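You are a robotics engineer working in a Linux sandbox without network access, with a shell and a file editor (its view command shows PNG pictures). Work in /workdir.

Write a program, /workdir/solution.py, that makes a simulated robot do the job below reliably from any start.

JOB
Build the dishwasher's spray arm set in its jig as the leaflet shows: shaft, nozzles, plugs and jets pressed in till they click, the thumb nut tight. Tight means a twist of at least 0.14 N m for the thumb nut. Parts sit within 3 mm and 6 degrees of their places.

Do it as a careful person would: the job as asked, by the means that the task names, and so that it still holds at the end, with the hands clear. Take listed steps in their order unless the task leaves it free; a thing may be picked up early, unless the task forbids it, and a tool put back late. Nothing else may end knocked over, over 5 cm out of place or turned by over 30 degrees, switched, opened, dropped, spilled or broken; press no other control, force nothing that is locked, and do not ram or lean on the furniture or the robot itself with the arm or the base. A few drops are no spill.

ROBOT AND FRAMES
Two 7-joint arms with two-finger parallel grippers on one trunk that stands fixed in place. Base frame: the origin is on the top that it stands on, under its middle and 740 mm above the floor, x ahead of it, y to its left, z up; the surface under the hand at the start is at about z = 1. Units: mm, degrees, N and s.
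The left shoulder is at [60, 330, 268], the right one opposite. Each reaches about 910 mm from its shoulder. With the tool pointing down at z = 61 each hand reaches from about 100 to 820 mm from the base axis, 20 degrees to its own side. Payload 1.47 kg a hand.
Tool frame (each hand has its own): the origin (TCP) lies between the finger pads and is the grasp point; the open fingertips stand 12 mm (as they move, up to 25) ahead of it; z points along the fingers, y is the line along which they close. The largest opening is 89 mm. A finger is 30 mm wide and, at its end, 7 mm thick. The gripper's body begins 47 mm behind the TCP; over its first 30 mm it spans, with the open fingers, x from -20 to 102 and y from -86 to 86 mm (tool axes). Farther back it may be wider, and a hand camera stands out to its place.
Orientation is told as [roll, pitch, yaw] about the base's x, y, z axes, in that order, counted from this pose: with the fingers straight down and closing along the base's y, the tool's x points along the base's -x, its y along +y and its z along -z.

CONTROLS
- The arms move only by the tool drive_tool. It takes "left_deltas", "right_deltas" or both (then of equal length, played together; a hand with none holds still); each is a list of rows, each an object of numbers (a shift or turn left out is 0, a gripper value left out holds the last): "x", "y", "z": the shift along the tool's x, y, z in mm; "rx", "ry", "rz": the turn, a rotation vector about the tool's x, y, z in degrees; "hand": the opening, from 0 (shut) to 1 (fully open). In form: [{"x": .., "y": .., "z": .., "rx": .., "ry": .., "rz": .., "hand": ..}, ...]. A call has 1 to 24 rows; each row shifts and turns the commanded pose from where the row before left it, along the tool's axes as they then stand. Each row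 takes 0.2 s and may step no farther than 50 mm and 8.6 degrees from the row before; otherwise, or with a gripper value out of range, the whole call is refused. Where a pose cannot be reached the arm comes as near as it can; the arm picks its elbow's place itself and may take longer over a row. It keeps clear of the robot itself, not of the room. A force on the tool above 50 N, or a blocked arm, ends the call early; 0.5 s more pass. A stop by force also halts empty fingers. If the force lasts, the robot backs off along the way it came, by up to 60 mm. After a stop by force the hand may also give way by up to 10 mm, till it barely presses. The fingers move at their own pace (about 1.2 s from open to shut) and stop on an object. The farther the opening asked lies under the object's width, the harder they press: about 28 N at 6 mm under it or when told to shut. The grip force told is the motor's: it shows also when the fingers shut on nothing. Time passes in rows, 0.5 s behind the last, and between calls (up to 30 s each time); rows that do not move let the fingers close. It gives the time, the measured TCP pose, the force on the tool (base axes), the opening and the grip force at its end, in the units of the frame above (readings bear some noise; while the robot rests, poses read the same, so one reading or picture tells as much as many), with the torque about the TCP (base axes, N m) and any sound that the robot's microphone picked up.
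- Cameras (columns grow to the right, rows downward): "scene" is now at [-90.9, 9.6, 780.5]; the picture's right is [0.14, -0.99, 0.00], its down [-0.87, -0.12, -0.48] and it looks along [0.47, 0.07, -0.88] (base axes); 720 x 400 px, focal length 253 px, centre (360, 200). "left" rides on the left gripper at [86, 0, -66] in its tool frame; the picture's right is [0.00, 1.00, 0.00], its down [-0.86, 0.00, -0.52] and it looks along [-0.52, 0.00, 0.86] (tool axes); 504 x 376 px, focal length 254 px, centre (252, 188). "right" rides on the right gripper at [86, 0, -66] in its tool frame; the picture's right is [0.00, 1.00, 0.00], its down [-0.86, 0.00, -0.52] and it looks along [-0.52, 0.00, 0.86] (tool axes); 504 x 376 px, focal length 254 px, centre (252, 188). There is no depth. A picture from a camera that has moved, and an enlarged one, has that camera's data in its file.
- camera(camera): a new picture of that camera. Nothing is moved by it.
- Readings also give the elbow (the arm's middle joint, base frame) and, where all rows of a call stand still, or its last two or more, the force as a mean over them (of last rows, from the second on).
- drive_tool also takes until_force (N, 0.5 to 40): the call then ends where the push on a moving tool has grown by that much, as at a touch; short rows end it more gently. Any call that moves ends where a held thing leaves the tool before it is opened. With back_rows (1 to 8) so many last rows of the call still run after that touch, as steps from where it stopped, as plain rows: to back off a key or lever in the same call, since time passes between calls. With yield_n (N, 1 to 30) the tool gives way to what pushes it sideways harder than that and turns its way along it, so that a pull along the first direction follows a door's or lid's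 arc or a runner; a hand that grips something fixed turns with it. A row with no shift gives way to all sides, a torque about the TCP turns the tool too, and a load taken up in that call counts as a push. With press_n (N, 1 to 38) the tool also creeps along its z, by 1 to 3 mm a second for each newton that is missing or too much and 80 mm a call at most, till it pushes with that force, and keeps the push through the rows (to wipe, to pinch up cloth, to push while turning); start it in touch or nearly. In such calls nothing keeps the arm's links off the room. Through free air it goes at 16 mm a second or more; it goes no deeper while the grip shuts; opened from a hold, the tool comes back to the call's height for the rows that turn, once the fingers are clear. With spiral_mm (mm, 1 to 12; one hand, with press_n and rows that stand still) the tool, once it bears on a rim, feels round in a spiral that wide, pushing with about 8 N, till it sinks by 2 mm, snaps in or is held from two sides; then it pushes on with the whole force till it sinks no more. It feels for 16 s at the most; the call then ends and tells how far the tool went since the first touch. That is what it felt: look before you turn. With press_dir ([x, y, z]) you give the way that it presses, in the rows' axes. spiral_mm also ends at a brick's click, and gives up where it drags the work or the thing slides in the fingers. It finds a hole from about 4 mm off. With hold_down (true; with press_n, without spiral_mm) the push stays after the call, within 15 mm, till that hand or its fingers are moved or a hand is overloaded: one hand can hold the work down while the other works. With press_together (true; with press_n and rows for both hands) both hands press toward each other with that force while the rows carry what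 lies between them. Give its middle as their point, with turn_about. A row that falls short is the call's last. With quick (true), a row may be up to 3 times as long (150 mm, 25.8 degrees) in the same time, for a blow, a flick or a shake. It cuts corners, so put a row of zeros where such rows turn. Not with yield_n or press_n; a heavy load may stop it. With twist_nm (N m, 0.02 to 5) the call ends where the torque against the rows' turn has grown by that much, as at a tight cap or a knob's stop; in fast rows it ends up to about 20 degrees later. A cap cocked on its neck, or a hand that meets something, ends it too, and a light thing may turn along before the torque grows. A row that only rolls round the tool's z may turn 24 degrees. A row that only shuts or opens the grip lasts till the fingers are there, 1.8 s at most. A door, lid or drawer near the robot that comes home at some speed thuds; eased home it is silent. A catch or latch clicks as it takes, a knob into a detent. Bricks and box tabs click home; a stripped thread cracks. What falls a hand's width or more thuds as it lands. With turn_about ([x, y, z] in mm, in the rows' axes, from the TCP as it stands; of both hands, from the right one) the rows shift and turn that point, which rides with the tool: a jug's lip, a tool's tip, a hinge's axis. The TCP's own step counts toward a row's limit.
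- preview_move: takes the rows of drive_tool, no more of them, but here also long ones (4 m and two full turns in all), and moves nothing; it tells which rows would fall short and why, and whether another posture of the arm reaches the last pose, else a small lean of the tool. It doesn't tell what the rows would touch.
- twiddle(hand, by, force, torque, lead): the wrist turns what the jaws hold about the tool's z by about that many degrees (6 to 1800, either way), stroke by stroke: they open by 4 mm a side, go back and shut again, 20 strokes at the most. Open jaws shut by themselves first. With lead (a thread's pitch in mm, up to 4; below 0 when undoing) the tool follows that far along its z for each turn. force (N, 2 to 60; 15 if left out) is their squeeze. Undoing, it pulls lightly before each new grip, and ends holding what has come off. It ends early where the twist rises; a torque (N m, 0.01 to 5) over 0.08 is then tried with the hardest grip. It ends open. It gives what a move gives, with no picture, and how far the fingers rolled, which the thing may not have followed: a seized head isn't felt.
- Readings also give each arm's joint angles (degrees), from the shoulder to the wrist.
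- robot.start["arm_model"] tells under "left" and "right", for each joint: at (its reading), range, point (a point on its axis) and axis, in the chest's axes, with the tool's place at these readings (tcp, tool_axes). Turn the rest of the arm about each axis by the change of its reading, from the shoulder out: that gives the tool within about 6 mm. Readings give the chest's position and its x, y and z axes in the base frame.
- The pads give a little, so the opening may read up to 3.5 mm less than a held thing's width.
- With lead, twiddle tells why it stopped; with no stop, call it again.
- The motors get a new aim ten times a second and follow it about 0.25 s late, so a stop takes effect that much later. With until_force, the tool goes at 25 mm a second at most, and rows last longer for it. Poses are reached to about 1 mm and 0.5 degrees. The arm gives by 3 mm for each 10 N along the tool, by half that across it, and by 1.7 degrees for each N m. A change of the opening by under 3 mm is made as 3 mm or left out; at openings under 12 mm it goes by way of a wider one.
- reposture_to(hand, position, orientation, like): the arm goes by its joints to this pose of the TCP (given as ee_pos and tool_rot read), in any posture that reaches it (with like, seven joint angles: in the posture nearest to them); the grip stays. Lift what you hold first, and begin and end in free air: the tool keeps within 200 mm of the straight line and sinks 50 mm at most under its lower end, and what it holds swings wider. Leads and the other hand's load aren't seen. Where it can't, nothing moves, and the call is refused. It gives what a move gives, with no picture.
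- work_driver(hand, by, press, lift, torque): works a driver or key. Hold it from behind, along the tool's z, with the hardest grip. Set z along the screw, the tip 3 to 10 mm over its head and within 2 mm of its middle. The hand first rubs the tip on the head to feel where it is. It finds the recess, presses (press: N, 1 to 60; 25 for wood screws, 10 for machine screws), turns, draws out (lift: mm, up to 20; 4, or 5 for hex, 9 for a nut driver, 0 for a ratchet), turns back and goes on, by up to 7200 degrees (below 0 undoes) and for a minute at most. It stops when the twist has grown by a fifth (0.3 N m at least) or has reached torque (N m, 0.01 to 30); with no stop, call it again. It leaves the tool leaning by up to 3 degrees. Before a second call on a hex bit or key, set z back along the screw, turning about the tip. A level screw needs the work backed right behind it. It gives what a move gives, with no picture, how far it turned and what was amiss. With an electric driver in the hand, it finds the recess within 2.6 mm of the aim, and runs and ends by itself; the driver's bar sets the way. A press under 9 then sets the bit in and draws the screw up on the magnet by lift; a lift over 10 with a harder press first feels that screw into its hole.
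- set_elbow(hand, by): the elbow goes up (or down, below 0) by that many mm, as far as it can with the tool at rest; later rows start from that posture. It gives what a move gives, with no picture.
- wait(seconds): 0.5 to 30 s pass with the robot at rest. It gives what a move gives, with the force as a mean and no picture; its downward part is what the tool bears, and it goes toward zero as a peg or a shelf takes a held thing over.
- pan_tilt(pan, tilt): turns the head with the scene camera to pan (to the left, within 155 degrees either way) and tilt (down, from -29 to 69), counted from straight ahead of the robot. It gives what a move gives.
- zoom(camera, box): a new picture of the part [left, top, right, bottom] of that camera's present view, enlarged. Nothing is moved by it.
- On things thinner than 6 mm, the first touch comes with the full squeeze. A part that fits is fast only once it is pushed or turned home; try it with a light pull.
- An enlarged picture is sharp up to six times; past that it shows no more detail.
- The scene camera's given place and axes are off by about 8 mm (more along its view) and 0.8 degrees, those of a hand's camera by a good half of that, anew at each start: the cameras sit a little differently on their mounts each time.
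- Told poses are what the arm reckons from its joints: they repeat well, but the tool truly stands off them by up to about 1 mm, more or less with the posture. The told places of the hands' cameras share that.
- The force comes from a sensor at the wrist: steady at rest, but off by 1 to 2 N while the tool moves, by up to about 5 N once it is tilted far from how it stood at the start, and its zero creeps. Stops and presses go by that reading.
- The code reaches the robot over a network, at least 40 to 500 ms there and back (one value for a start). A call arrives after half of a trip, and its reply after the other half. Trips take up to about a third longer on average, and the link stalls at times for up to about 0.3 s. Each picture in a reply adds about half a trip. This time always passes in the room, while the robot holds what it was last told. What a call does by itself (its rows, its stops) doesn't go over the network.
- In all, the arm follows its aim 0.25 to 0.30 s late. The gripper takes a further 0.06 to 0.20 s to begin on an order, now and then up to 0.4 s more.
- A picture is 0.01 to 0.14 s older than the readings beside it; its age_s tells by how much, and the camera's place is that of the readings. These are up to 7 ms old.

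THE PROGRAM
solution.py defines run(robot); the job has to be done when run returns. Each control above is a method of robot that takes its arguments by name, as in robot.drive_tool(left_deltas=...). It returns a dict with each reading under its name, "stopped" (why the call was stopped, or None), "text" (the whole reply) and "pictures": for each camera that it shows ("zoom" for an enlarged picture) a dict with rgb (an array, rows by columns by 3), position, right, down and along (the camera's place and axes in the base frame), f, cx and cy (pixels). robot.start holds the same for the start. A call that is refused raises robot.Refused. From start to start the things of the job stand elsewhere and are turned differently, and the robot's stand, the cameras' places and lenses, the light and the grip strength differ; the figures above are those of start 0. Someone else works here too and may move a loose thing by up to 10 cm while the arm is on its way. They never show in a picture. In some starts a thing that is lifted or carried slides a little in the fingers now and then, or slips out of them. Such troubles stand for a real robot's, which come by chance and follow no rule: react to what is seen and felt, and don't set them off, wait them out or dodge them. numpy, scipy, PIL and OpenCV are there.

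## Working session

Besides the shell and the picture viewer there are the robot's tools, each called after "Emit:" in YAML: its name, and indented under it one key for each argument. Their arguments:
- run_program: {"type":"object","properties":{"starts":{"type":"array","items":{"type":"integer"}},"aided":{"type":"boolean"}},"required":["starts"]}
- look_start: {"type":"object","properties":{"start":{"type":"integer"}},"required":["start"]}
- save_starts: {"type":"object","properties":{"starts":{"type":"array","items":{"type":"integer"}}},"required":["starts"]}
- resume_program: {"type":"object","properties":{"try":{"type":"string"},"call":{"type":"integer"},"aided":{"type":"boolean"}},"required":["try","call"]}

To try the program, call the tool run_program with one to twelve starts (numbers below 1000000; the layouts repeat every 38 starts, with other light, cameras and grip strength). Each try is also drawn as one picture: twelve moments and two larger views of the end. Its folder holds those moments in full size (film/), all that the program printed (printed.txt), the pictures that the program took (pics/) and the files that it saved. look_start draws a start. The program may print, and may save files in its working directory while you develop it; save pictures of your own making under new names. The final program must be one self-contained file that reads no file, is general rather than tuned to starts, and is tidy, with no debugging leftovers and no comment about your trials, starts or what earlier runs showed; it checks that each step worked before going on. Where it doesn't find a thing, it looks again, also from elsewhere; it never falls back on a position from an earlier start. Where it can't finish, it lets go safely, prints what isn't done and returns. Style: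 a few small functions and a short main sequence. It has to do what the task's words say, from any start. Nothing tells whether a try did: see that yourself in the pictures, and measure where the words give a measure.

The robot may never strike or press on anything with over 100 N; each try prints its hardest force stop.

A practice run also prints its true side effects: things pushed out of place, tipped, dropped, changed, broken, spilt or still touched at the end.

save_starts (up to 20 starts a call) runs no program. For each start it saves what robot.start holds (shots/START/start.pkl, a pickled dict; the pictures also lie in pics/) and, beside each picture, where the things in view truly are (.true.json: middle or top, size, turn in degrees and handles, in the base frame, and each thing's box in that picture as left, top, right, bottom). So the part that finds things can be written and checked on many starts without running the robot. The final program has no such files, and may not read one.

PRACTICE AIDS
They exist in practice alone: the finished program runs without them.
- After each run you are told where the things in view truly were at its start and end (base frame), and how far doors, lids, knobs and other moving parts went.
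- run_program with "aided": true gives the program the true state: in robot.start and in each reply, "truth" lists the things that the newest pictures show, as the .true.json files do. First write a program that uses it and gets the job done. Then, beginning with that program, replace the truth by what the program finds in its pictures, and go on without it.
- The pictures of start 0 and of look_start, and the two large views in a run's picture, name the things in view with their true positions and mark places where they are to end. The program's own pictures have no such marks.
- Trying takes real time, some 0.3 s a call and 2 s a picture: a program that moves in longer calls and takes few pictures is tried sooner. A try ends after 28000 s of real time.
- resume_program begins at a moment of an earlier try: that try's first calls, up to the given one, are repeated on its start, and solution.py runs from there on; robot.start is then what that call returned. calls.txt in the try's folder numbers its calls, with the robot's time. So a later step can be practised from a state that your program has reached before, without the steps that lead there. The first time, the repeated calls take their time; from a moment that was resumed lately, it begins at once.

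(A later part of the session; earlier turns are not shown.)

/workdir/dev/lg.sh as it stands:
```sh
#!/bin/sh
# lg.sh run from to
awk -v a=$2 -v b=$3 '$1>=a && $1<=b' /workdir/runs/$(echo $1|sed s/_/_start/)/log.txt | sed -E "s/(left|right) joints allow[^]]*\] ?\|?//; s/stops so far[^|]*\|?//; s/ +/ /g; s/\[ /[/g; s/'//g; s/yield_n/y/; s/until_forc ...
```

```bash
cd /workdir && cat > dev/sb.sh <<'EOF'
#!/bin/sh
# sb.sh run k before after [width]: log around the k-th setback
n=$(grep "PRINT" /workdir/runs/$(echo $1|sed s/_/_start/)/log.txt | sed -n ${2}p | awk '{print $1}')
echo "== $1"; sh /workdir/dev/lg.sh $1 $((n-$3)) $((n+$4)) ${5:-160}
EOF
sh dev/sb.sh 025_24 1 9 30; sh dev/sb.sh 025_6 1 6 36;  sh dev/sb.sh 025_9 2 9 22; sh dev/sb.sh 025_27 1 0 8
```

```text
== 025_24
 168 336.5 drive l [212.4 329.4 459.8] [0.2 -30.1 179.9] F [-0.1 -0.6 -0.4] w 63.6 0 
 171 340.4 refresh left True wash arm[131 -62 19]t0 [-0.6 0.6 -2.6]
 173 344.7 drive l {uf: 8} [131.1 -65.2 33.9] [-0.2 -12.1 91.4] F [0.1 -0.9 -0.2] w 63.6 0 
 174 346.6 drive l [131. -65.2 34. ] [-0.2 -12. 91.4] F [0.2 -1. 0.8] w 50.0 28 
 175 348.3 drive l [131. -73.7 92.9] [0.1 -12.2 91.4] F [-0.1 -0.9 -0.5] w 26.4 2 st 4: the held thing left the tool
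 175 348.3 PUTDOWN left wash arm 12
 176 354.8 PRINT Setback: the wash arm slipped out of the fingers
 181 359.5 scan right [410. 301. 239.] pics 3
 183 370.9 drive l [212.3 329.7 459.8] [0. -29.9 -179.8] F [0.2 -0.8 -0.2] w 88.8 0 
 187 373.5 scan left [371. 301. 238.] pics 3
 195 382.4 scan left [410. 301. 238.] pics 7 plug[418 102 12]t89
 200 402.9 scan right [391. 281. 238.] pics 2
== 025_6
 360 728.8 refresh right True rinse arm[444 32 18]t0 [2.2 0.9 -0.1]
 362 733.1 drive r {uf: 8} [449.8 31.6 34.3] [-18. 0. -90.8] F [-0.3 -1. -0.3] w 43.3 0 
 363 734.7 drive r [450.3 31.4 34.4] [-18. 0. -90.8] F [0.9 -1. 0.1] w 30.8 28 
 364 735.9 drive r [449.7 31.6 34.2] [-18. 0. -90.8] F [0.3 -1.2 -0.1] w 36.3 0 
 365 737.0 PRINT Setback: the fingers missed the rinse arm
 367 741.7 drive l [212.4 329.8 460. ] [0. -30. 179.9] F [-0.6 0. -0.5] w 88.9 0 
 369 744.8 scan left [430. 71. 239.] pics 1 rinse arm[443 28 18]t0
 370 752.2 drive l [430.4 70.8 239.1] [0.2 31. 119.9] F [0.5 1.8 0.4] w 43.3 0 
 373 755.3 refresh left True rinse arm[443 30 18]t0 [0.4 1.9 -0.3]
 375 759.7 drive l {uf: 8} [448.8 34.2 35.9] [18.5 11.2 93.3] F [0. 2. 1.2] w 43.3 0 
 376 761.1 drive l [449.4 34.1 36.2] [18.4 11.1 93.2] F [-0.6 1.2 1.4] w 30.8 28 
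 377 762.3 drive l [449.4 34.1 36.1] [18.4 11.1 93.2] F [-0.3 1. 0.1] w 35.5 0 
 378 763.5 PRINT Setback: the fingers missed the rinse arm
 379 765.7 drive l [465.8 45.7 86.8] [18.2 11.6 93.3] F [-0.2 0.8 -0.1] w 88.9 0 
 383 767.9 scan left [484. 56. 239.] pics 3 rinse arm[440 32 18]t0
 385 780.8 drive r [212.6 -329.9 460. ] [-0.1 -30.1 -179.9] F [0.9 -0.6 0.1] w 43.3 0 
 388 785.4 refresh right True rinse arm[441 29 18]t0 [1.2 -2.7 -0.4]
 390 790.0 drive r {uf: 8} [446.2 28.7 34.1] [18.2 0. 89.5] F [0.7 -0.5 0. ] w 43.3 0 
 391 791.6 drive r [447.1 28.5 34.8] [18.2 -0.3 89.4] F [0.4 -1. 0.5] w 30.4 27 
 392 793.1 drive r [459.8 29.2 93.2] [17.8 0.4 89.5] F [0.5 -0.9 -0.2] w 0.0 7 st 4: the held thing left the tool
 392 793.1 PRINT Setback: the rinse arm slipped out of the fingers
 393 795.8 drive r [459.8 29.1 92.9] [17.9 0.4 89.5] F [0.2 -1.2 -0.4] w 88.9 0 
 395 797.7 scan right [411. 37. 239.] pics 1 rinse arm[441 32 18]t0
 397 807.8 drive l [212.6 329.8 459.8] [0.2 -30.1 -179.9] F [0.1 0.1 -0.4] w 43.3 0 
 400 811.4 refresh left True rinse arm[440 30 18]t0 [-1.2 -2. -0.2]
== 025_9
 302 645.7 hold 0.44 [-2.2 0.3 0.6] r[-0. -6.1 -0. ] at [-1.7 0.3 41.6]
 303 645.7 locate True 0.89 0.89 [1.5 1.7 -0. ] r[0. 0. -0.2] at [269.9 -55.9 64. ]
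 305 650.6 drive r {uf: 6} [266.3 -55.4 116.8] [-0.2 5.9 179.6] F [0. -0.2 -0.1] w 16.0 25 
 305 650.6 home [267.1 -55.7 105.5] now [266.3 -55.4 116.8]
 306 653.8 drive r {y: 1, uf: 7} [267.8 -55.6 112.1] [0. 6.2 179.6] F [-0.9 -0.5 0.6] w 16.0 24 st 12: FORCE
 307 658.0 drive r {y: 2.5, uf: 26} [266.5 -53.7 110.7] [-0.5 7.1 179.6] F [-0.7 -0.3 1.1] w 16.4 25 st 18: FORCE
 308 658.0 hold 0.43 [6. -0.3 -2.1] r[0. 16. -0.1] at [4.3 -0. 39.5]
 309 661.5 PRINT Setback: the nozzle did not find its way in
 309 661.5 PUTDOWN right nozzle 10
 313 675.0 drive r {uf: 3} [371.2 -29.1 41.8] [-0.1 -10.1 120.3] F [-0.2 0.1 0.5] w 16.4 25 st 20: FORCE
 314 676.8 drive r [371.1 -29.2 41.6] [0. -10.1 120.3] F [-0.9 -0.4 -0.6] w 24.1 0 
 316 680.0 drive r [376.4 -37.1 100.8] [-0.1 -10.1 120.3] F [-0.2 0.1 -0.3] w 30.0 0 
 319 682.7 refresh right True nozzle[379 -22 10]t90 [9.2 4.5 -3.1]
 322 687.0 refresh right True nozzle[380 -22 10]t90 [0.4 0.7 0. ]
 324 691.6 drive r {uf: 8} [380.5 -21.2 41.4] [-0.1 9.6 -170.6] F [-0.1 -0.2 0.9] w 30.4 1 st 10: FORCE
 325 692.9 drive r [380.1 -21.2 41.6] [-0.1 9.6 -170.6] F [-0.5 -0.3 0.8] w 23.1 0 
 326 694.1 PRINT Setback: the fingers missed the nozzle
 328 701.8 drive l [212.3 330.1 460.3] [0. -30. 180.] F [-1.1 0.6 -0.2] w 30.0 0 
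 331 705.6 refresh left True nozzle[159 412 13]t0 [1.9 2. 0. ]
== 025_27
 93 212.8 MOUNT seal ring (0.0, 0.0, 20.0)
 93 212.8 PRINT Setback: the seal ring is not where it was seen, or out of reach
 94 220.7 drive r [368.7 30.1 159.5] [0.2 0.1 14.3] F [-0.2 0.3 -0.2] w 88.8 0 
 100 225.7 scan right [470. -383. 238.] pics 4 seal ring[521 -436 4]t1
 100 225.7 PRINT Setback: the seal ring is not where it was seen, or out of reach
```

```bash
cd /workdir && ls && wc -l src/*.py && cat src/a_geom.py src/b_arm.py src/c_motion.py
```

```text
dev
mont.py
pics
runs
shots
solution.py
src
start0
topview.py
  102 src/a_geom.py
  136 src/b_arm.py
  162 src/c_motion.py
  139 src/d_shapes.py
  266 src/e_vision.py
  226 src/f_bench.py
  151 src/g_job.py
  262 src/h_mount.py
 1444 total
"""Builds the dishwasher's spray arm set in its jig, in the order of the leaflet.

Lengths are in mm, poses are 4 x 4 matrices in the base frame, joint angles are in radians.
"""
import copy
import itertools
from dataclasses import dataclass

import cv2
import numpy as np
from scipy import ndimage
from scipy.spatial.transform import Rotation


class Failed(Exception):
    """A step did not work out."""


class Missing(Failed):
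    """A part is nowhere to be seen."""


class NoWay(Failed):
    """An arm cannot get to where it should go."""


# ---------------------------------------------------------------- geometry

def frame(origin=(0, 0, 0), **turns):
    """A pose at `origin`, turned about its own axes by so many degrees, in the order given."""
    pose = np.eye(4)
    pose[:3, 3] = origin
    for axis, angle in turns.items():
        pose[:3, :3] = pose[:3, :3] @ cv2.Rodrigues(np.radians(angle) * np.eye(3)['xyz'.index(axis)])[0]
    return pose


def nudge(six):
    """The pose made of a shift and a rotation vector in degrees."""
    pose = frame(six[:3])
    pose[:3, :3] = cv2.Rodrigues(np.radians(np.array(six[3:], float)))[0]
    return pose


def raised(pose, height):
    return frame((0, 0, height)) @ pose


def moved(pose, points):
    return np.asarray(points) @ pose[:3, :3].T + pose[:3, 3]


def heading(vector):
    return np.degrees(np.arctan2(vector[1], vector[0]))


def length(vectors):
    return np.linalg.norm(vectors, axis=-1)


def angle_between(a, b):
    return np.degrees(np.arctan2(length(np.cross(a[:3], b[:3])), np.dot(a[:3], b[:3])))


def tilt_of(pose):
    return angle_between(pose[:, 2], (0, 0, 1))


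def difference(a, b):
    """How unlike two poses are: mm and degrees added up."""
    return length(a[:3, 3] - b[:3, 3]) + np.degrees(length(cv2.Rodrigues(a[:3, :3].T @ b[:3, :3])[0].ravel()))


inverse = np.linalg.inv


def block(pose, low, high, margin=0):
    """An obstacle: the box between two corners in the axes of `pose`, grown by a margin."""
    low, high = np.array(low, float), np.array(high, float)
    return inverse(pose @ frame((low + high) / 2)), (high - low) / 2, margin


def distance_to(blocks, points):
    """Distance from each point to the nearest block, below zero inside one."""
    nearest = np.full(points.shape[:-1], np.inf)
    for to_local, half, margin in blocks:
        out = np.abs(moved(to_local, points)) - half
        nearest = np.minimum(nearest, length(np.maximum(out, 0)) + np.minimum(out.max(-1), 0) - margin)
    return nearest


def hidden(blocks, eye, points):
    """Which points lie in or behind a block, seen from the eye."""
    behind = np.zeros(np.shape(points)[:-1], bool)
    for to_local, half, margin in blocks:
        start = moved(to_local, eye)
        way = moved(to_local, points) - start + 1e-9
        a, b = (-half - margin - start) / way, (half + margin - start) / way
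        behind |= np.maximum(np.minimum(a, b).max(-1), 0) < np.minimum(np.maximum(a, b).min(-1), 1)
    return behind


# ---------------------------------------------------------------- the arms

OPEN = 88.9
STRAIGHT_DOWN = frame(y=180)
PARKED = np.radians([0, -30, 0, 105, 0, 135, 0])


def fingertip(width):
    """How far the fingertips stand ahead of the TCP at this opening."""
    return np.sqrt(55 ** 2 - (width / 2 - 9) ** 2) - 30


def finger_balls(width):
    """Balls (x, y, z, radius) in tool axes that fill the finger on the +y side."""
    rows = [(3.5, 3.5, 4, (-11.5, -4, 4, 11.5)), (6.5, 14, 7, (-9, 0, 9)), (8, 28, 10, (-8, 8)),
            (14, 45, 14, (-6, 6)), (22, 62, 20, (0,))]
    return np.array([(x, width / 2 + out, fingertip(width) - back, r) for out, back, r, xs in rows for x in xs])


def hand_balls(width):
    side = np.vstack([finger_balls(width), (0, 35 + 0.3 * width, -70, 25)])
    body = [(0, 0, -70, 23), (0, 0, -118, 56), (0, 0, -170, 46), (88, 0, -78, 30), (55, 0, -108, 30)]
    return np.vstack([side, side * (1, -1, 1, 1), body])


class Arm:
    """Kinematics and shape of one arm, with its last readings and what it carries."""

    def __init__(self, name, start):
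        model = start['arm_model'][name]
        chest = frame(start['chest position'])
        chest[:3, :3] = np.transpose(start['chest axes'])
        tool = frame(model['tcp'])
        tool[:3, :3] = np.transpose(model['tool_axes'])
        self.name, self.model_tool, self.model_q = name, chest @ tool, np.radians(model['at'])
        self.low, self.high = np.radians(model['range']).T
        self.points = moved(chest, model['point'])
        self.axes = np.array(model['axis']) @ chest[:3, :3].T
        self.axes /= length(self.axes)[:, None]
        self.base = self.points[0] * (1, 1, 0)
        self.held, self.hold, self.load = None, None, []
        self.camera_error = np.eye(4)
        self.read(start)

    def read(self, reply):
        self.q = np.radians(reply[self.name + '_joint angles'])
        roll, pitch, yaw = reply[self.name + '_tool_rot']
        self.pose = frame(reply[self.name + '_ee_pos'], z=yaw, y=pitch, x=roll) @ STRAIGHT_DOWN
        self.width = reply[self.name + '_grip_width']
        self.force = np.array(reply[self.name + '_force'])

    def carry(self, part):
        """Notes the part, or None, as held: as it lay, but drawn to the middle and squared up by the pads."""
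        self.held, self.load = part, []
        if part:
            pad = frame((0, 0, fingertip(self.width) - 5))
            hold = inverse(self.pose @ pad) @ part.pose
            square = np.degrees(np.cross(hold[:3, 2], hold[:3, 2] * (1, 0, 1)))
            self.hold = pad @ nudge((0, 0, 0, *square)) @ hold
            self.hold[1, 3] = 0
            for low, high in part.kind.shape.bulk:
                grid = [np.linspace(a, b, int((b - a) / 40) + 2) for a, b in zip(low, high)]
                self.load += [(*moved(self.hold, point), 0) for point in itertools.product(*grid)]

    def links(self, q):
        """For each posture, how the base and the seven links have moved from the model's posture."""
        links = [np.tile(np.eye(4), (len(q), 1, 1))]
        for angle, axis, point in zip((q - self.model_q).T[..., None, None], self.axes, self.points):
            cross, step = np.cross(np.eye(3), axis), links[0].copy()
            step[:, :3, :3] += np.sin(angle) * cross + (1 - np.cos(angle)) * (cross @ cross)
            step[:, :3, 3] = point - step[:, :3, :3] @ point
            links.append(links[-1] @ step)
        return np.stack(links, 1)

    def tool(self, q):
        return self.links(q)[:, 7] @ self.model_tool

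    def solve(self, goals, q, rounds=30):
        """Postures near `q` that put the tool at the goals, and which of them get there."""
        for _ in range(rounds):
            links = self.links(q)
            tool = links[:, 7] @ self.model_tool
            axes = np.einsum('njab,jb->nja', links[:, :7, :3, :3], self.axes)
            points = np.einsum('njab,jb->nja', links[:, :7, :3, :3], self.points) + links[:, :7, :3, 3]
            turn = Rotation.from_matrix(goals[..., :3, :3] @ tool[:, :3, :3].transpose(0, 2, 1)).as_rotvec()
            error = np.hstack([(goals[..., :3, 3] - tool[:, :3, 3]) / 300, turn])
            jacobian = np.dstack([np.cross(axes, tool[:, None, :3, 3] - points) / 300, axes])
            normal = jacobian.transpose(0, 2, 1) @ jacobian + 1e-3 * np.eye(6)
            step = (jacobian @ np.linalg.solve(normal, error[..., None]))[..., 0]
            step /= np.maximum(1, np.abs(step).max(1, keepdims=True) / 0.4)
            q = np.clip(q + step, self.low + 0.07, self.high - 0.07)
        return q, length(error) < 1e-3

    def seeds(self, goal):
        """Starting guesses for `solve`: the present posture, elbow up or aside, wrist either way."""
        swing = heading(goal[:3, 3] - self.base) * np.sign(self.axes[0, 2])
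        guesses = [(swing, 0, 0, 80, 0, 80, 0), (swing, -10, 0, 50, 160, -50, 0), (swing, -10, 0, 50, -160, -50, 0)]
        for side in (-1, 1):
            guesses += [(swing + 35 * side, 10, -40 * side, 70, 0, 70, 0),
                        (swing + 30 * side, 0, 0, 60, 90 * side, 80, 0), (swing + 30 * side, 0, 0, 60, -90 * side, 80, 0)]
        return np.vstack([self.q, np.radians(guesses)])

    def may_take(self, q):
        """Which postures are open to the arm now: with a load, the wrist stays bent the same way."""
        return (q[:, 5] * self.q[5] > 0) | (self.held is None)

    def balls(self, q, width):
        """Balls that fill the arm in each posture: centres, radii and their rank from base to hand."""
        shoulder, _, upper, elbow, wrist = self.points[:5]
        bend = wrist + self.axes[4] * ((elbow - wrist) @ self.axes[4])
        inward = self.axes * np.sign(self.axes[0, 2])
        rows = [(0, 0, *self.base[:2], z, 76) for z in range(70, 220, 35)]
        rows += [(2, 1, *shoulder + u * (upper - shoulder) + side * inward[1], r) for u, side, r in
                 ((0, 0, 62), (0, 90, 52), (0.33, 90, 55), (0.38, 0, 60), (0.66, 0, 52), (0.9, 0, 58))]
        rows += [(3, 2, *elbow + side * inward[3], 55) for side in (-60, 0, 55)]
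        rows += [(4, 3, *bend + u * (wrist - bend) + side * inward[3], r) for u, side, r in
                 ((0.1, -60, 52), (0.15, 0, 55), (0.36, 0, 50), (0.55, 0, 46), (0.77, 0, 52))]
        rows += [(5, 4, *wrist + side * inward[5], r) for side, r in ((0, 50), (-50, 42))]
        rows += [(6, 5, *moved(self.model_tool, (0, 0, z)), 48) for z in (-250, -210)]
        rows += [(7, 6, *moved(self.model_tool, b[:3]), b[3]) for b in [*hand_balls(width), *self.load]]
        rows = np.array(rows)
        links = self.links(q)[:, rows[:, 0].astype(int), :3]
        return np.einsum('nmab,mb->nma', links[..., :3], rows[:, 2:5]) + links[..., 3], rows[:, 5], rows[:, 1]

    def clearance(self, q, width, blocks, other, other_q, with_load=False):
        """For each posture, the least gap to the blocks, to the arm itself and to the other arm."""
        centres, radii, rank = self.balls(q, width)
        gaps = (distance_to(blocks, centres) - radii)[:, (rank > 0) & ((radii > 0) | with_load)].min(1)
        a, b = np.nonzero(rank[:, None] - rank >= 3)
        radii = radii + (11 + 0.3 * radii) * (radii < 24)
        own = length(centres[:, a] - centres[:, b]) - radii[a] - radii[b] - 8 * (rank[b] > 0)
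        others, other_radii, other_rank = other.balls(other_q[None], other.width)
        between = length(centres[:, :, None] - others[0]) - radii[:, None] - other_radii - 27 * (other_rank > 0)
        return np.minimum.reduce([gaps, own.min(1), between.min((1, 2))])


# ---------------------------------------------------------------- moving

@dataclass
class Option:
    """One way to do a step: the tool poses it passes in turn, and what they need."""
    poses: list
    cost: float = 0
    arm: Arm = None
    q: np.ndarray = None


class Mover:
    """Plans and makes the moves of both arms among the obstacles that `blocks()` lists."""

    def __init__(self, robot):
        self.robot = robot
        self.arms = [Arm(name, robot.start) for name in ('left', 'right')]
        self.random = np.random.default_rng(0)
        self.setbacks = 0

    def blocks(self):
        raise NotImplementedError

    def other(self, arm):
        return self.arms[arm is self.arms[0]]

    def call(self, control, **arguments):
        reply = getattr(self.robot, control)(**arguments)
        for arm in self.arms:
            arm.read(reply)
        return reply

    def rank(self, options, width, arms=None, blocks=None, other_q=PARKED):
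        """The options that an arm can follow without touching anything, each with its posture, best first."""
        blocks, ranked = blocks or self.blocks(), []
        for arm in (arms or self.arms) if options else ():
            seeds = [arm.seeds(option.poses[0]) for option in options]
            index = np.repeat(np.arange(len(options)), len(seeds[0]))
            q, first, gap, strain = np.vstack(seeds), None, np.full(len(index), np.inf), np.zeros(len(index))
            for goals in np.array([option.poses for option in options]).transpose(1, 0, 2, 3):
                if not len(index):
                    break
                before = q
                q, good = arm.solve(goals[index], q, 30 if first is None else 8)
                if first is None:
                    first, good = q, good & arm.may_take(q)
                else:
                    good &= np.abs(q - before).max(1) < 0.9
                gap[good] = np.minimum(gap[good], arm.clearance(q[good], width, blocks, self.other(arm), other_q))
                spare = np.minimum(q - arm.low, arm.high - q).min(1)
                strain = np.maximum(strain, 4 * np.maximum(0, 0.35 - spare) + 4 * np.maximum(0, 0.3 - np.abs(q[:, 5])))
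                good &= gap > 0
                index, q, first, gap, strain = index[good], q[good], first[good], gap[good], strain[good]
            whim = 1.5 * self.setbacks * self.random.random(len(options))
            for i, q, gap, strain in zip(index, first, gap, strain):
                odd = 0.6 * abs(q[2]) + 0.4 * abs(q[4]) + whim[i]
                cost = options[i].cost + 0.4 * np.abs(q - arm.q).max() + odd + strain + 0.25 * max(0, 10 - gap)
                ranked.append(Option(options[i].poses, cost, arm, q))
        return sorted(ranked, key=lambda option: option.cost)

    def route(self, arm, goal):
        """Postures by which the arm gets to the goal posture, or None."""
        other = self.other(arm)
        blocks = self.blocks() + [block(np.eye(4), (-2000, -2000, -100), (2000, 2000, 25))]

        def gaps(q):
            return arm.clearance(q, arm.width, blocks, other, other.q, with_load=True)

        def free(a, b):
            steps = int(np.abs(b - a).max() / 0.04) + 3
            gap = gaps(np.linspace(a, b, steps))
            from_end = np.minimum(gap[0] + np.arange(steps), gap[-1] + np.arange(steps)[::-1])
            return np.all(gap >= np.minimum(15, from_end - 3))

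        def lifted(q):
            tool = arm.tool(q[None])[0]
            for height in (240, 190, 150):
                up, good = arm.solve(raised(tool, max(0, height - tool[2, 3])), q[None], 10)
                if good[0] and gaps(up)[0] > 10 and free(q, up[0]):
                    return up[0]
            return q

        if free(arm.q, goal):
            return [goal]
        a, b = lifted(arm.q), lifted(goal)
        spread = self.random.normal(size=(240, 7)) * np.linspace(0.1, 0.9, 240)[:, None]
        vias = (a + b) / 2 + self.random.random((240, 1)) * (PARKED - (a + b) / 2) + spread
        vias = np.clip(vias, arm.low + 0.1, arm.high - 0.1)
        vias = sorted(vias[(gaps(vias) > 25) & arm.may_take(vias)], key=lambda via: length(via - a) + length(via - b))
        for way in [[a], [b], [a, b]] + [[a, via, b] for via in vias]:
            way = [arm.q, *way, goal]
            if all(free(p, q) for p, q in zip(way, way[1:])):
                for i in range(len(way) - 2, 0, -1):
                    if free(way[i - 1], way[i + 1]):
                        del way[i]
                return way[1:]
        return None

    def swing(self, arm, q):
        """One straight move in the joints, split where the tool would stray far from a straight line."""
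        path = arm.tool(np.linspace(arm.q, q, 9))
        places = path[:, :3, 3]
        sag = min(places[0, 2], places[-1, 2]) - places[:, 2].min()
        if sag > 35 or length(places - np.linspace(places[0], places[-1], 9)).max() > 160:
            self.swing(arm, (arm.q + q) / 2)
            self.swing(arm, q)
        elif np.abs(q - arm.q).max() > 0.003:
            angles = Rotation.from_matrix((path[-1] @ STRAIGHT_DOWN)[:3, :3]).as_euler('xyz', degrees=True)
            try:
                reply = self.call('reposture_to', hand=arm.name, position=places[-1].tolist(),
                                  orientation=angles.tolist(), like=np.degrees(q).tolist())
            except self.robot.Refused as refusal:
                raise NoWay(f'a move was refused: {refusal}') from None
            if reply['stopped']:
                raise Failed(f'a move was stopped: {reply["stopped"]}')

    def travel(self, arm, q):
        way = self.route(arm, q)
        if way is None:
            raise NoWay(f'the {arm.name} arm has no free way')
        for posture in way:
            self.swing(arm, posture)

    def park(self, arm):
        if np.abs(arm.q - PARKED).max() > 0.1:
            self.travel(arm, PARKED)

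    def begin(self, ranked, width=None):
        """Takes an arm to the first pose of the best option that it can get to."""
        reason, tried = 'no arm reaches there', []
        for option in ranked:
            if len(tried) < 10 and all(np.abs(option.q - q).max() > 0.4 for q in tried):
                try:
                    self.park(self.other(option.arm))
                    if width is not None:
                        self.grip(option.arm, width)
                    self.travel(option.arm, option.q)
                    return option
                except NoWay as failure:
                    reason = failure
                    tried.append(option.q)
        raise NoWay(reason)

    def drive(self, arm, goal, step=30, **feel):
        """A straight move of the tool, in rows of `step` mm."""
        turn = Rotation.from_matrix(arm.pose[:3, :3].T @ goal[:3, :3]).as_rotvec(degrees=True)
        shift = goal[:3, 3] - arm.pose[:3, 3]
        count = min(24, int(max(length(shift) / step, length(turn) / 8)) + 1)
        rows = []
        for i in range(count):
            local = shift / count @ (arm.pose @ nudge((0, 0, 0, *turn * i / count)))[:3, :3]
            rows.append(dict(zip(('x', 'y', 'z', 'rx', 'ry', 'rz'), map(float, (*local, *turn / count)))))
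        return self.play(arm, rows, **feel)

    def grip(self, arm, width):
        if abs(arm.width - width) > 1.5:
            self.play(arm, [{'hand': float(width / OPEN)}])

    def play(self, arm, rows, **feel):
        return self.call('drive_tool', **{arm.name + '_deltas': rows}, **feel)
```

```bash
cd /workdir && cat src/d_shapes.py src/e_vision.py
```

```text
# ---------------------------------------------------------------- shapes

def line_edges(corners, spacing):
    """Points along a line of corners, each with its direction."""
    rows = []
    for a, b in itertools.pairwise(np.array(corners, float)):
        count = max(1, round(length(b - a) / spacing))
        rows += [(*a + (b - a) * (i + 0.5) / count, *(b - a) / length(b - a)) for i in range(count)]
    return np.array(rows)


def circle_edges(radius, z, x=0, y=0, spacing=1.5):
    angles = np.linspace(0, 2 * np.pi, round(2 * np.pi * radius / spacing), endpoint=False)
    return np.array([(x + radius * c, y + radius * s, z, -s, c, 0) for c, s in zip(np.cos(angles), np.sin(angles))])


def rectangle_edges(x, y, z, spacing):
    return line_edges([(x, y, z), (-x, y, z), (-x, -y, z), (x, -y, z), (x, y, z)], spacing)


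class Shape:
    """The edges by which a thing is known in a picture.

    `side` and `bore` are the (radius, height) corners of a turned part; `boxes` hide what is behind them;
    `bulk` lists the boxes that the arms keep out of.
    """

    def __init__(self, edges=(), side=(), bore=(), boxes=(), middle=None, bulk=()):
        self.side, self.bore = np.reshape(side, (-1, 2)), np.reshape(bore, (-1, 2))
        self.edges = np.vstack([*edges, *(circle_edges(*corner) for corner in (*side, *bore))])
        self.boxes = [block(np.eye(4), *corners) for corners in boxes]
        self.height = self.edges[:, 2].max()
        self.middle = (0, 0, (self.edges[:, 2].min() + self.height) / 2 if middle is None else middle)
        self.extent = 60 if len(side) else 300
        self.bulk = [*boxes, *bulk]
        if len(side):
            radius = self.side[:, 0].max()
            self.bulk.append(((-radius, -radius, 0), (radius, radius, self.height)))

    def underside(self, tilt):
        """How far its lowest point is above its origin when it is tilted about its y axis."""
        return (self.edges[:, :3] @ frame(y=tilt)[2, :3]).min(initial=0)

    def inside(self, points):
        inside = distance_to(self.boxes, points) < -0.1
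        if len(self.side):
            radius, z = length(points[..., :2]), points[..., 2]
            outer = np.interp(z, self.side[:, 1], self.side[:, 0], 0, 0)
            inner = np.interp(z, self.bore[:, 1], self.bore[:, 0], -1, -1) if len(self.bore) else -1
            inside |= (inner + 0.05 < radius) & (radius < outer - 0.05)
        return inside

    def seen_from(self, eye):
        """The edges and outlines in view from a point in the thing's own axes."""
        edges = [self.edges]
        for (r0, z0), (r1, z1) in itertools.pairwise(self.side):
            if z1 - z0 > 1.5:
                cosine = (r0 + (r1 - r0) * (eye[2] - z0) / (z1 - z0)) / (length(eye[:2]) + 1e-6)
                for angle in np.arctan2(eye[1], eye[0]) + np.arccos(cosine) * np.array((1, -1)) if abs(cosine) < 1 else ():
                    c, s = np.cos(angle), np.sin(angle)
                    edges.append(line_edges([(r0 * c, r0 * s, z0), (r1 * c, r1 * s, z1)], 1 + self.height / 80))
        edges = np.vstack(edges)
        rays = (eye - edges[:, :3]) / length(eye - edges[:, :3])[:, None]
        steps = np.linspace(0.7, np.sqrt(1.5 * self.height), 24)[:, None, None] ** 2
        return edges[~self.inside(edges[:, :3] + steps * rays).any(0)]


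def finger_shape(width):
    """The borders of both pads against the background, in tool axes."""
    tip, edges = fingertip(width), []
    for y in (-width / 2 - 0.75, width / 2 + 0.75):
        edges += [line_edges([(-15, y, tip - 34), (-15, y, tip - 5)], 1), line_edges([(-10, y, tip), (10, y, tip)], 1)]
    return Shape(edges)


def bar_shape(border, holes, height):
    """A flat thing along its y axis, known by its top: a quarter of its border and its holes (x, y, radius)."""
    mirrors = list(itertools.product((1, -1), repeat=2))
    edges = [line_edges([(a * x, b * y, height) for x, y in border], 4) for a, b in mirrors]
    edges += [circle_edges(r, height, x, y, 2) for x, y, r in {(a * x, b * y, r) for x, y, r in holes for a, b in mirrors}]
    across, along = np.transpose(border)
    ends = np.linspace(0, along[-1], 4)
    return Shape(edges, bulk=[((-x, -y, 0), (x, y, height)) for x, y in zip(np.interp(ends, along, across), ends[1:])])


def jig_shape():
    edges = [rectangle_edges(38, 220, 14, 6), rectangle_edges(24, 24, 26, 2), rectangle_edges(15.5, 15.5, 26, 2)]
    edges += [circle_edges(5, 14.5, x, y, 2) for x in (-28, 28) for y in (-100, 100)]
    return Shape(edges, boxes=JIG_BOXES, middle=14)


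def shaft_shape():
    edges = [rectangle_edges(14.6, 14.6, 0, 1.5), rectangle_edges(14.3, 14.3, 20, 1.5)]
    edges += [line_edges([(x, y, 0), (x, y, 20)], 1.5) for x in (-14.6, 14.6) for y in (-14.6, 14.6)]
    return Shape(edges, [(6, 20), (6, 106), (4, 108), (4, 121.5), (3, 123)],
                 boxes=[((-14.6, -14.6, 0), (14.6, 14.6, 20))], middle=15)


@dataclass(eq=False)
class Kind:
    """A kind of thing: it is `width` wide between the fingers, whose tips go down to `grip` over its foot."""
    name: str
    shape: Shape
    width: float = 0
    grip: float = 0
    colour: str = 'steel'
    rests: tuple = (0,)

    @property
    def symmetry(self):
        """The least turn about its axis that makes no difference."""
        return 180 if not len(self.shape.side) else 90 if self.shape.boxes else 1


JIG_BOXES = [((-40, -222, 0), (40, 222, 14)), ((-24, -24, 14), (24, 24, 26)),
             ((-24, 168, 14), (24, 180, 63)), ((-24, -180, 14), (24, -168, 63)),
             ((-17.5, 204, 14), (17.5, 216, 107)), ((-17.5, -216, 14), (17.5, -204, 107))]
JIG = Kind('jig', jig_shape())
LEAFLET = Kind('leaflet', Shape([line_edges([(0, -210, 120), (0, -210, 0), (0, 210, 0), (0, 210, 120)], 6)],
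                                middle=0, bulk=[((-3, -214, 0), (200, 214, 302))]))
NOZZLE_HOLDER = Kind('nozzle holder', bar_shape([(45, 0), (45, 85), (40, 90), (0, 90)], [(22.5, 22.5, 5), (22.5, 67.5, 5)], 16))
JET_HOLDER = Kind('jet holder', bar_shape([(20, 0), (20, 85), (15, 90), (0, 90)], [(0, 22.5, 4), (0, 67.5, 4)], 16))
WASH_ARM = Kind('wash arm', bar_shape([(25, 0), (25, 22), (14.7, 183), (9, 190), (0, 190)],
                                      [(0, 0, 6.5), (0, 45, 5), (0, 85, 5), (0, 125, 5), (0, 167, 7)], 20), 50, 12)
RINSE_ARM = Kind('rinse arm', bar_shape([(14.5, 0), (14.5, 20), (8.5, 214), (5, 220), (0, 220)],
                                        [(0, 0, 6.5), (0, 75, 4), (0, 165, 4)], 16), 29, 4)
SHAFT = Kind('shaft', shaft_shape(), 12, 80, 'steel', (0, 96))
RING = Kind('seal ring', Shape((), [(14.1, 0.4), (14.1, 7.6)], [(6.4, 1), (6.4, 7), (7.4, 8)]), 28, 2.5, 'red', (0, 90))
BUSH = Kind('bush', Shape((), [(11.9, 0.4), (11.9, 9.6)], [(6.4, 1), (6.4, 9), (7.4, 10)]), 24, 3, 'white', (0, 90))
SLEEVE = Kind('sleeve', Shape((), [(10.7, 0.2), (10.7, 23.8)], [(6.4, 1), (6.4, 23), (7.4, 24)]), 22, 9, 'black', (0, 90))
NUT = Kind('thumb nut', Shape((), [(10.5, 0), (10.5, 5), (14.7, 5), (14.7, 15.8), (13.8, 17.2)], [(4.2, 0), (4.2, 17.2)]), 30, 6, 'steel', (0, 90, 180))
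PLUG = Kind('plug', Shape((), [(5.2, 0), (6.7, 1.6), (6.7, 7.8), (10.25, 7.8), (10.25, 19.7), (8.45, 22)]), 20.7, 13, 'black', (0, 60, 90, 180))
NOZZLE = Kind('nozzle', Shape((), [(3.2, 0), (4.7, 1.6), (4.7, 8), (8, 8), (8, 18.7), (5.6, 22)], [(3.25, 22)]), 16, 12, 'blue', (0, 65, 90, 129, 180))
JET = Kind('jet', Shape((), [(2.2, 0), (3.7, 1.6), (3.7, 8), (7, 8), (7, 17.3), (4.6, 21)], [(1.9, 21)]), 14, 11.5, 'brass', (0, 65, 90, 129, 180))
LONG_THINGS = (WASH_ARM, RINSE_ARM, NOZZLE_HOLDER, JET_HOLDER)
STEMMED = (PLUG, NOZZLE, JET)
SMALL_PARTS = (SHAFT, RING, BUSH, SLEEVE, NUT, *STEMMED)


# ---------------------------------------------------------------- seeing

MOUNT = frame((86.4, 0, -66.4), z=90, x=-31.1)
WIDE = np.array([504, 376])


def sample(image, pixels):
    if not pixels.size:
        return np.zeros(pixels.shape[:-1] + image.shape[2:])
    flat = pixels.reshape(-1, pixels.shape[-2], 2).astype(np.float32)
    return cv2.remap(image, flat, None, cv2.INTER_LINEAR).reshape(pixels.shape[:-1] + image.shape[2:])


class Picture:
    """A hand camera's picture with the camera's pose."""

    def __init__(self, arm, data):
        told = frame(data['position'])
        told[:3, :3] = np.transpose([data['right'], data['down'], data['along']])
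        told[:3, 3] += (arm.pose - told @ inverse(MOUNT))[:3, 3]
        self.tool, self.pose = told @ inverse(MOUNT), told @ arm.camera_error
        self.eye, self.to_camera = self.pose[:3, 3], inverse(self.pose)
        self.f, self.centre = data['f'], np.array([data['cx'], data['cy']]) - 0.5
        self.rgb = np.asarray(data['rgb'], np.float32)
        self.clear, self.screens = np.ones(self.rgb.shape[:2], np.float32), []
        balls = finger_balls(arm.width)
        for side, (a, b) in itertools.product((-1, 1), ((0, 9), (7, 12))):
            corners = balls[a:b, None, :3] + balls[a:b, None, 3:] * list(itertools.product((-1, 1), repeat=3))
            self.cover(self.clear, moved(self.tool, corners.reshape(-1, 3) * (1, side, 1)))
        self.slopes, self.grain = slopes(self.rgb, 1.0 if self.f > 400 else 0.6)

    def project(self, points):
        local = moved(self.to_camera, points)
        return local[..., :2] / np.maximum(local[..., 2:], 5) * self.f + self.centre

    def scale(self, points):
        """Pixels to a millimetre at these points."""
        return self.f / np.maximum(moved(self.to_camera, points)[..., 2], 5)

    def ground(self, pixels, z):
        """The points at height z that the pixels show."""
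        flat = (pixels - self.centre) / self.f
        rays = flat @ self.pose[:3, :2].T + self.pose[:3, 2]
        return self.eye + rays * (z - self.eye[2]) / np.minimum(rays[..., 2:], -1e-3)

    def cover(self, mask, points):
        cv2.fillConvexPoly(mask, cv2.convexHull(self.project(points).round().astype(np.int32)), 0)

    def masked(self, blocks, z):
        """The same picture, less those places at height z that the blocks hide."""
        other = copy.copy(self)
        pixels = np.mgrid[1.5:WIDE[0]:4, 1.5:WIDE[1]:4].T
        behind = hidden(blocks, self.eye, self.ground(pixels, z)).astype(np.float32)
        other.clear = self.clear * (cv2.resize(behind, WIDE) < 0.5)
        return other

    def behind(self, blocks):
        """The same picture, in which no edge is sought that the blocks hide."""
        other = copy.copy(self)
        other.screens = blocks
        return other

    def unmasked(self):
        """The same picture, with the fingers left in."""
        other = copy.copy(self)
        other.clear = np.ones_like(self.clear)
        return other

    def outline(self, shape, pose):
        """A posed shape's edges in view: their own points, their pixels and the normals there."""
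        edges = shape.seen_from(moved(inverse(pose), self.eye))
        edges = edges[~hidden(self.screens, self.eye, moved(pose, edges[:, :3]))]
        pixels = self.project(moved(pose, edges[:, :3]))
        along = self.project(moved(pose, edges[:, :3] + 0.1 * edges[:, 3:])) - pixels
        keep = np.unique((pixels / self.scale(moved(pose, shape.middle))).round(), axis=0, return_index=True)[1]
        return edges[keep, :3], pixels[keep], (along[:, ::-1] * (1, -1) / (length(along)[:, None] + 1e-9))[keep]

    def edges_near(self, shape, pose, reach):
        """For each point of the outline in the clear, the likeliest edge within `reach` mm and its strength."""
        points, pixels, normals = self.outline(shape, pose)
        keep = sample(self.clear, pixels) > 0.99
        if not keep.any():
            return points[keep], pixels[keep], normals[keep], np.zeros(0)
        points, pixels, normals = points[keep], pixels[keep], normals[keep]
        stride = np.maximum(reach * self.scale(moved(pose, points)), 2.5)[:, None] * normals / 15
        steps = np.arange(-15, 16)[:, None]
        slope = sample(self.slopes, pixels + steps[..., None] * stride)
        across = (slope[..., :2] * doubled(normals)).sum(-1)
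        strength, power = across / (slope[..., 2] + self.grain), np.sqrt(np.abs(across + slope[..., 2]))
        peak = (power > np.roll(power, 1, 0)) & (power >= np.roll(power, -1, 0)) & (np.abs(steps) < 15)
        merit = peak * np.maximum(strength, 0) * power ** 0.3 * np.exp(-(steps / 14) ** 2)
        found = pixels + steps[merit.argmax(0)] * stride
        low, top, high = np.sqrt(sample(self.slopes, found + np.array([-1, 0, 1])[:, None, None] * normals)[..., 2])
        found += np.clip((high - low) / np.maximum(2 * (2 * top - low - high), 1e-6), -0.5, 0.5)[:, None] * normals
        return points, found, normals, (strength * (merit > 0))[merit.argmax(0), np.arange(len(points))]


def doubled(normals):
    """Directions with their angle doubled, so that opposite ones are alike."""
    return np.stack([normals[:, 0] ** 2 - normals[:, 1] ** 2, 2 * normals[:, 0] * normals[:, 1]], -1)


def slopes(rgb, blur):
    """Per pixel the gradient's doubled direction and its power, and the power that mere grain has."""
    smooth = cv2.GaussianBlur(rgb, (0, 0), blur)
    light = 32 * (cv2.GaussianBlur(rgb, (0, 0), 6 * blur) + 30)
    x, y = cv2.Scharr(smooth, -1, 1, 0) / light, cv2.Scharr(smooth, -1, 0, 1) / light
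    xx, yy, xy = (x * x).sum(2), (y * y).sum(2), (x * y).sum(2)
    return np.dstack([xx - yy, 2 * xy, xx + yy]), 6 * np.percentile(xx + yy, 40) + 5e-5


def fit(shape, pose, pictures, slack, reach, axes=None):
    """Fits a shape to the edges in the pictures; gives its pose and the share of its outline that was found.

    `slack` tells how freely it may shift along and turn about `axes`: unless given, the base's at its middle.
    """
    axes = frame(moved(pose, shape.middle)) if axes is None else axes
    local, change = inverse(axes) @ pose, np.zeros(6)

    def posed(change):
        return axes @ nudge(change * slack) @ local

    def misses(change):
        pose = posed(change)
        return np.concatenate([((picture.project(moved(pose, points)) - pixels) * normals).sum(1)
                               for picture, (points, pixels, normals, _) in zip(pictures, found)])

    for span in np.geomspace(reach, 0.5, 3 + int(reach) // 2):
        found = [picture.edges_near(shape, posed(change), span) for picture in pictures]
        strength = np.concatenate([each[3] for each in found])
        if len(strength) < 15:
            return pose, 0
        scale = np.concatenate([picture.scale(moved(pose, each[0])) for picture, each in zip(pictures, found)])
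        jacobian = np.transpose([(misses(change + 0.01 * unit) - misses(change)) / 0.01 for unit in np.eye(6)])
        for tolerance in (span, span / 2, span / 3, span / 3):
            miss = misses(change)
            weighted = jacobian.T * strength / (1 + (miss / np.maximum(tolerance * scale, 0.5)) ** 2) / 4
            change -= np.linalg.solve(weighted @ jacobian + np.eye(6), weighted @ miss + change)
    return posed(change), np.mean(strength * np.exp(-(misses(change) / np.maximum(0.55 * scale, 1)) ** 2))


def match(picture, guesses, span):
    """Slides each guess (shape, pose, ...) by up to `span` mm over the table to where its edges agree best.

    Gives (agreement, shape, pose, ...) for each, best first.
    """
    centre = np.median([moved(pose, shape.middle) for shape, pose, *_ in guesses], 0)
    cell, templates = max(0.6, 1 / picture.scale(centre), span / 250), []
    for shape, pose, *_ in guesses:
        _, pixels, normals = picture.outline(shape, pose)
        spots = picture.ground(pixels, centre[2])[:, :2]
        along = picture.ground(pixels + normals[:, ::-1] * (0.1, -0.1), centre[2])[:, :2] - spots
        cells = ((spots - centre[:2]) / cell).round().astype(int)
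        keep = length(cells) * cell < shape.extent
        templates.append((cells[keep], -doubled(along / (length(along)[:, None] + 1e-9))[keep]))
    half, slide = max(np.abs(cells).max(initial=1) for cells, _ in templates), int(span / cell)
    steps = cell * np.arange(-half - slide, half + slide + 1)
    pixels = picture.project(centre + np.stack(np.meshgrid(steps, steps, 0), -1)[:, :, 0])
    rgb = cv2.GaussianBlur(picture.rgb, (0, 0), 0.4 * cell * picture.scale(centre))
    slope, grain = slopes(sample(rgb, pixels), 0.7)
    clear = cv2.erode(sample(picture.clear, pixels), np.ones((5, 5)))
    field, results = slope[..., :2] * (clear / (slope[..., 2] + 3 * grain))[..., None], []
    for (shape, pose, *rest), (cells, directions) in zip(guesses, templates):
        template = np.zeros((2 * half + 1, 2 * half + 1, 2), np.float32)
        np.add.at(template, tuple(cells.T[::-1] + half), directions / (len(cells) + 30))
        _, agreement, _, (x, y) = cv2.minMaxLoc(cv2.matchTemplate(field, template, cv2.TM_CCORR))
        results.append((agreement, shape, frame(((x - slide) * cell, (y - slide) * cell, 0)) @ pose, *rest))
    return sorted(results, key=lambda result: -result[0])


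def calibrate(arm, shots):
    """Finds how the camera really sits on the hand, from the open fingers in several of its pictures."""
    arm.camera_error = np.eye(4)
    picture = Picture(arm, dict(shots[0], rgb=np.mean([shot['rgb'] for shot in shots], 0))).unmasked()
    pads, axes = finger_shape(arm.width), picture.tool @ frame((0, 0, fingertip(arm.width)))
    axes[:3, :3] = picture.pose[:3, :3]
    guesses = [(pads, frame(axes[:3, 2] * depth) @ picture.tool) for depth in range(-20, 21, 2)]
    fits = [fit(pads, guess[2], [picture], (9, 9, 9, 0, 0, 1.5), 2, axes) for guess in match(picture, guesses, 25)[:6]]
    seen, support = max(fits, key=lambda result: result[1])
    arm.camera_error = picture.to_camera @ picture.tool @ inverse(seen) @ picture.pose
    return support


def coloured(rgb, colour):
    """Which pixels may be of this colour, in any light."""
    r, g, b = np.moveaxis(rgb, -1, 0) + 6
    return {'steel': r < 1.5 * b,
            'blue': (b > 1.35 * r) & (b > 1.15 * g),
            'brass': (r > 1.5 * b) & (g > 1.3 * b) & (r > 0.95 * g),
            'red': (r > 1.5 * g) & (r > 1.5 * b) & (g < 1.3 * b),
            'black': (r + g + b < 330) & (np.ptp(rgb, axis=-1) < 10 + 0.12 * g),
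            'white': (r + g + b > 200) & (np.ptp(rgb, axis=-1) < 0.3 * g)}[colour]


def colour_share(picture, kind, pose):
    """How much of a posed part has the colour of its kind."""
    pixels = picture.outline(kind.shape, pose)[1]
    pixels = 0.8 * pixels + 0.2 * pixels.mean(0)
    return np.mean(coloured(sample(picture.rgb, pixels), kind.colour) * sample(picture.clear, pixels))


def rest_pose(kind, foot, turn, tilt):
    """The pose of a part that rests, turned and tilted like this, with its middle over a point."""
    pose = frame(foot, z=turn, y=tilt)
    pose[:2, 3] -= (pose[:3, :3] @ kind.shape.middle)[:2]
    return raised(pose, -kind.shape.underside(tilt))


def resting(kind, foot):
    """The poses in which a part can come to rest over a point; on a thing with holes it may lean in one."""
    for tilt in (*kind.rests, 30) if kind in STEMMED and foot[2] > 15 else kind.rests:
        turns = range(0, 360, 12) if tilt % 180 else [0]
        for turn in range(0, 360 if tilt else 90, 5) if kind is SHAFT else turns:
            yield rest_pose(kind, foot, turn, tilt)


def identify(pictures, foot, kinds, span=14):
    """The part that the last close picture shows within `span` mm of a point: its support, kind and pose.

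    Earlier pictures of it help to tell which way it lies.
    """
    *earlier, picture = pictures
    near = picture.project(foot + (0, 0, 10) + np.mgrid[-span:span, -span:span, :1].T[0])
    results = [(0, 0, None, None)]
    for kind in kinds:
        if np.sum(coloured(sample(picture.rgb, near), kind.colour) * sample(picture.clear, near)) < 30:
            continue
        guesses = match(picture, [(kind.shape, pose) for pose in resting(kind, foot)], span)
        tried = []
        for agreement, shape, pose in guesses:
            tried.append(round(pose[2, 2], 2))
            if (agreement > max(0.12, 0.6 * guesses[0][0]) and (len(tried) < 5 or tried.count(tried[-1]) == 1)
                    and colour_share(picture, kind, pose) > 0.35):
                pose, support = fit(shape, pose, [picture], (3, 3, 0, 1, 1, 8), 1.5)
                support *= 1 if kind in STEMMED else 0.82 if abs(pose[2, 2]) > 0.9 else 0.68
                total = support + sum(fit(shape, pose, [other], (1, 1, 0, 0, 0, 2), 2.5)[1] for other in earlier)
                results.append((total, support, kind, pose))
    return max(results, key=lambda result: result[0])[1:]


def seek(picture, shape, poses, span):
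    """Finds a long thing within `span` mm of one of the poses; gives its pose, or None if it is not in plain view."""
    matches = match(picture, [(shape, pose) for pose in poses], span)[:3]
    fits = [fit(shape, pose, [picture], (5, 5, 0, 0, 0, 3), 4) for _, _, pose in matches]
    fits = [(pose, support) for pose, support in fits if sample(picture.clear, picture.outline(shape, pose)[1]).mean() > 0.6]
    pose, _ = max(fits, key=lambda result: result[1], default=(None, 0))
    if pose is not None and fit(shape, pose, [picture], (3, 3, 2, 1, 1, 1), 3)[1] > 0.62:
        return pose
    return None


def blobs(picture):
    """Points over the table where something small has edges on all sides, the plainest first."""
    field = picture.slopes[..., :2] / (picture.slopes[..., 2:] + 2 * picture.grain)
    pixels, sides = np.mgrid[:WIDE[0], :WIDE[1]].T, []
    scale = picture.scale(picture.ground(pixels, 12))[..., None]
    for angle in np.radians(range(0, 360, 30)):
        way = np.array([np.cos(angle), np.sin(angle)])
        edge = cv2.GaussianBlur(np.maximum(field @ doubled(way[None])[0], 0) ** 2, (0, 0), 1.4)
        sides.append(np.max([sample(edge, pixels + radius * scale * way) for radius in range(5, 20, 2)], 0))
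    closed = cv2.GaussianBlur(np.sort(sides, 0)[:5].mean(0), (0, 0), 2) * picture.clear
    rows, columns = np.nonzero((closed == ndimage.maximum_filter(closed, 13)) & (closed > 0.06))
    order = np.argsort(-closed[rows, columns])
    return picture.ground(np.transpose([columns, rows])[order], 12)
```

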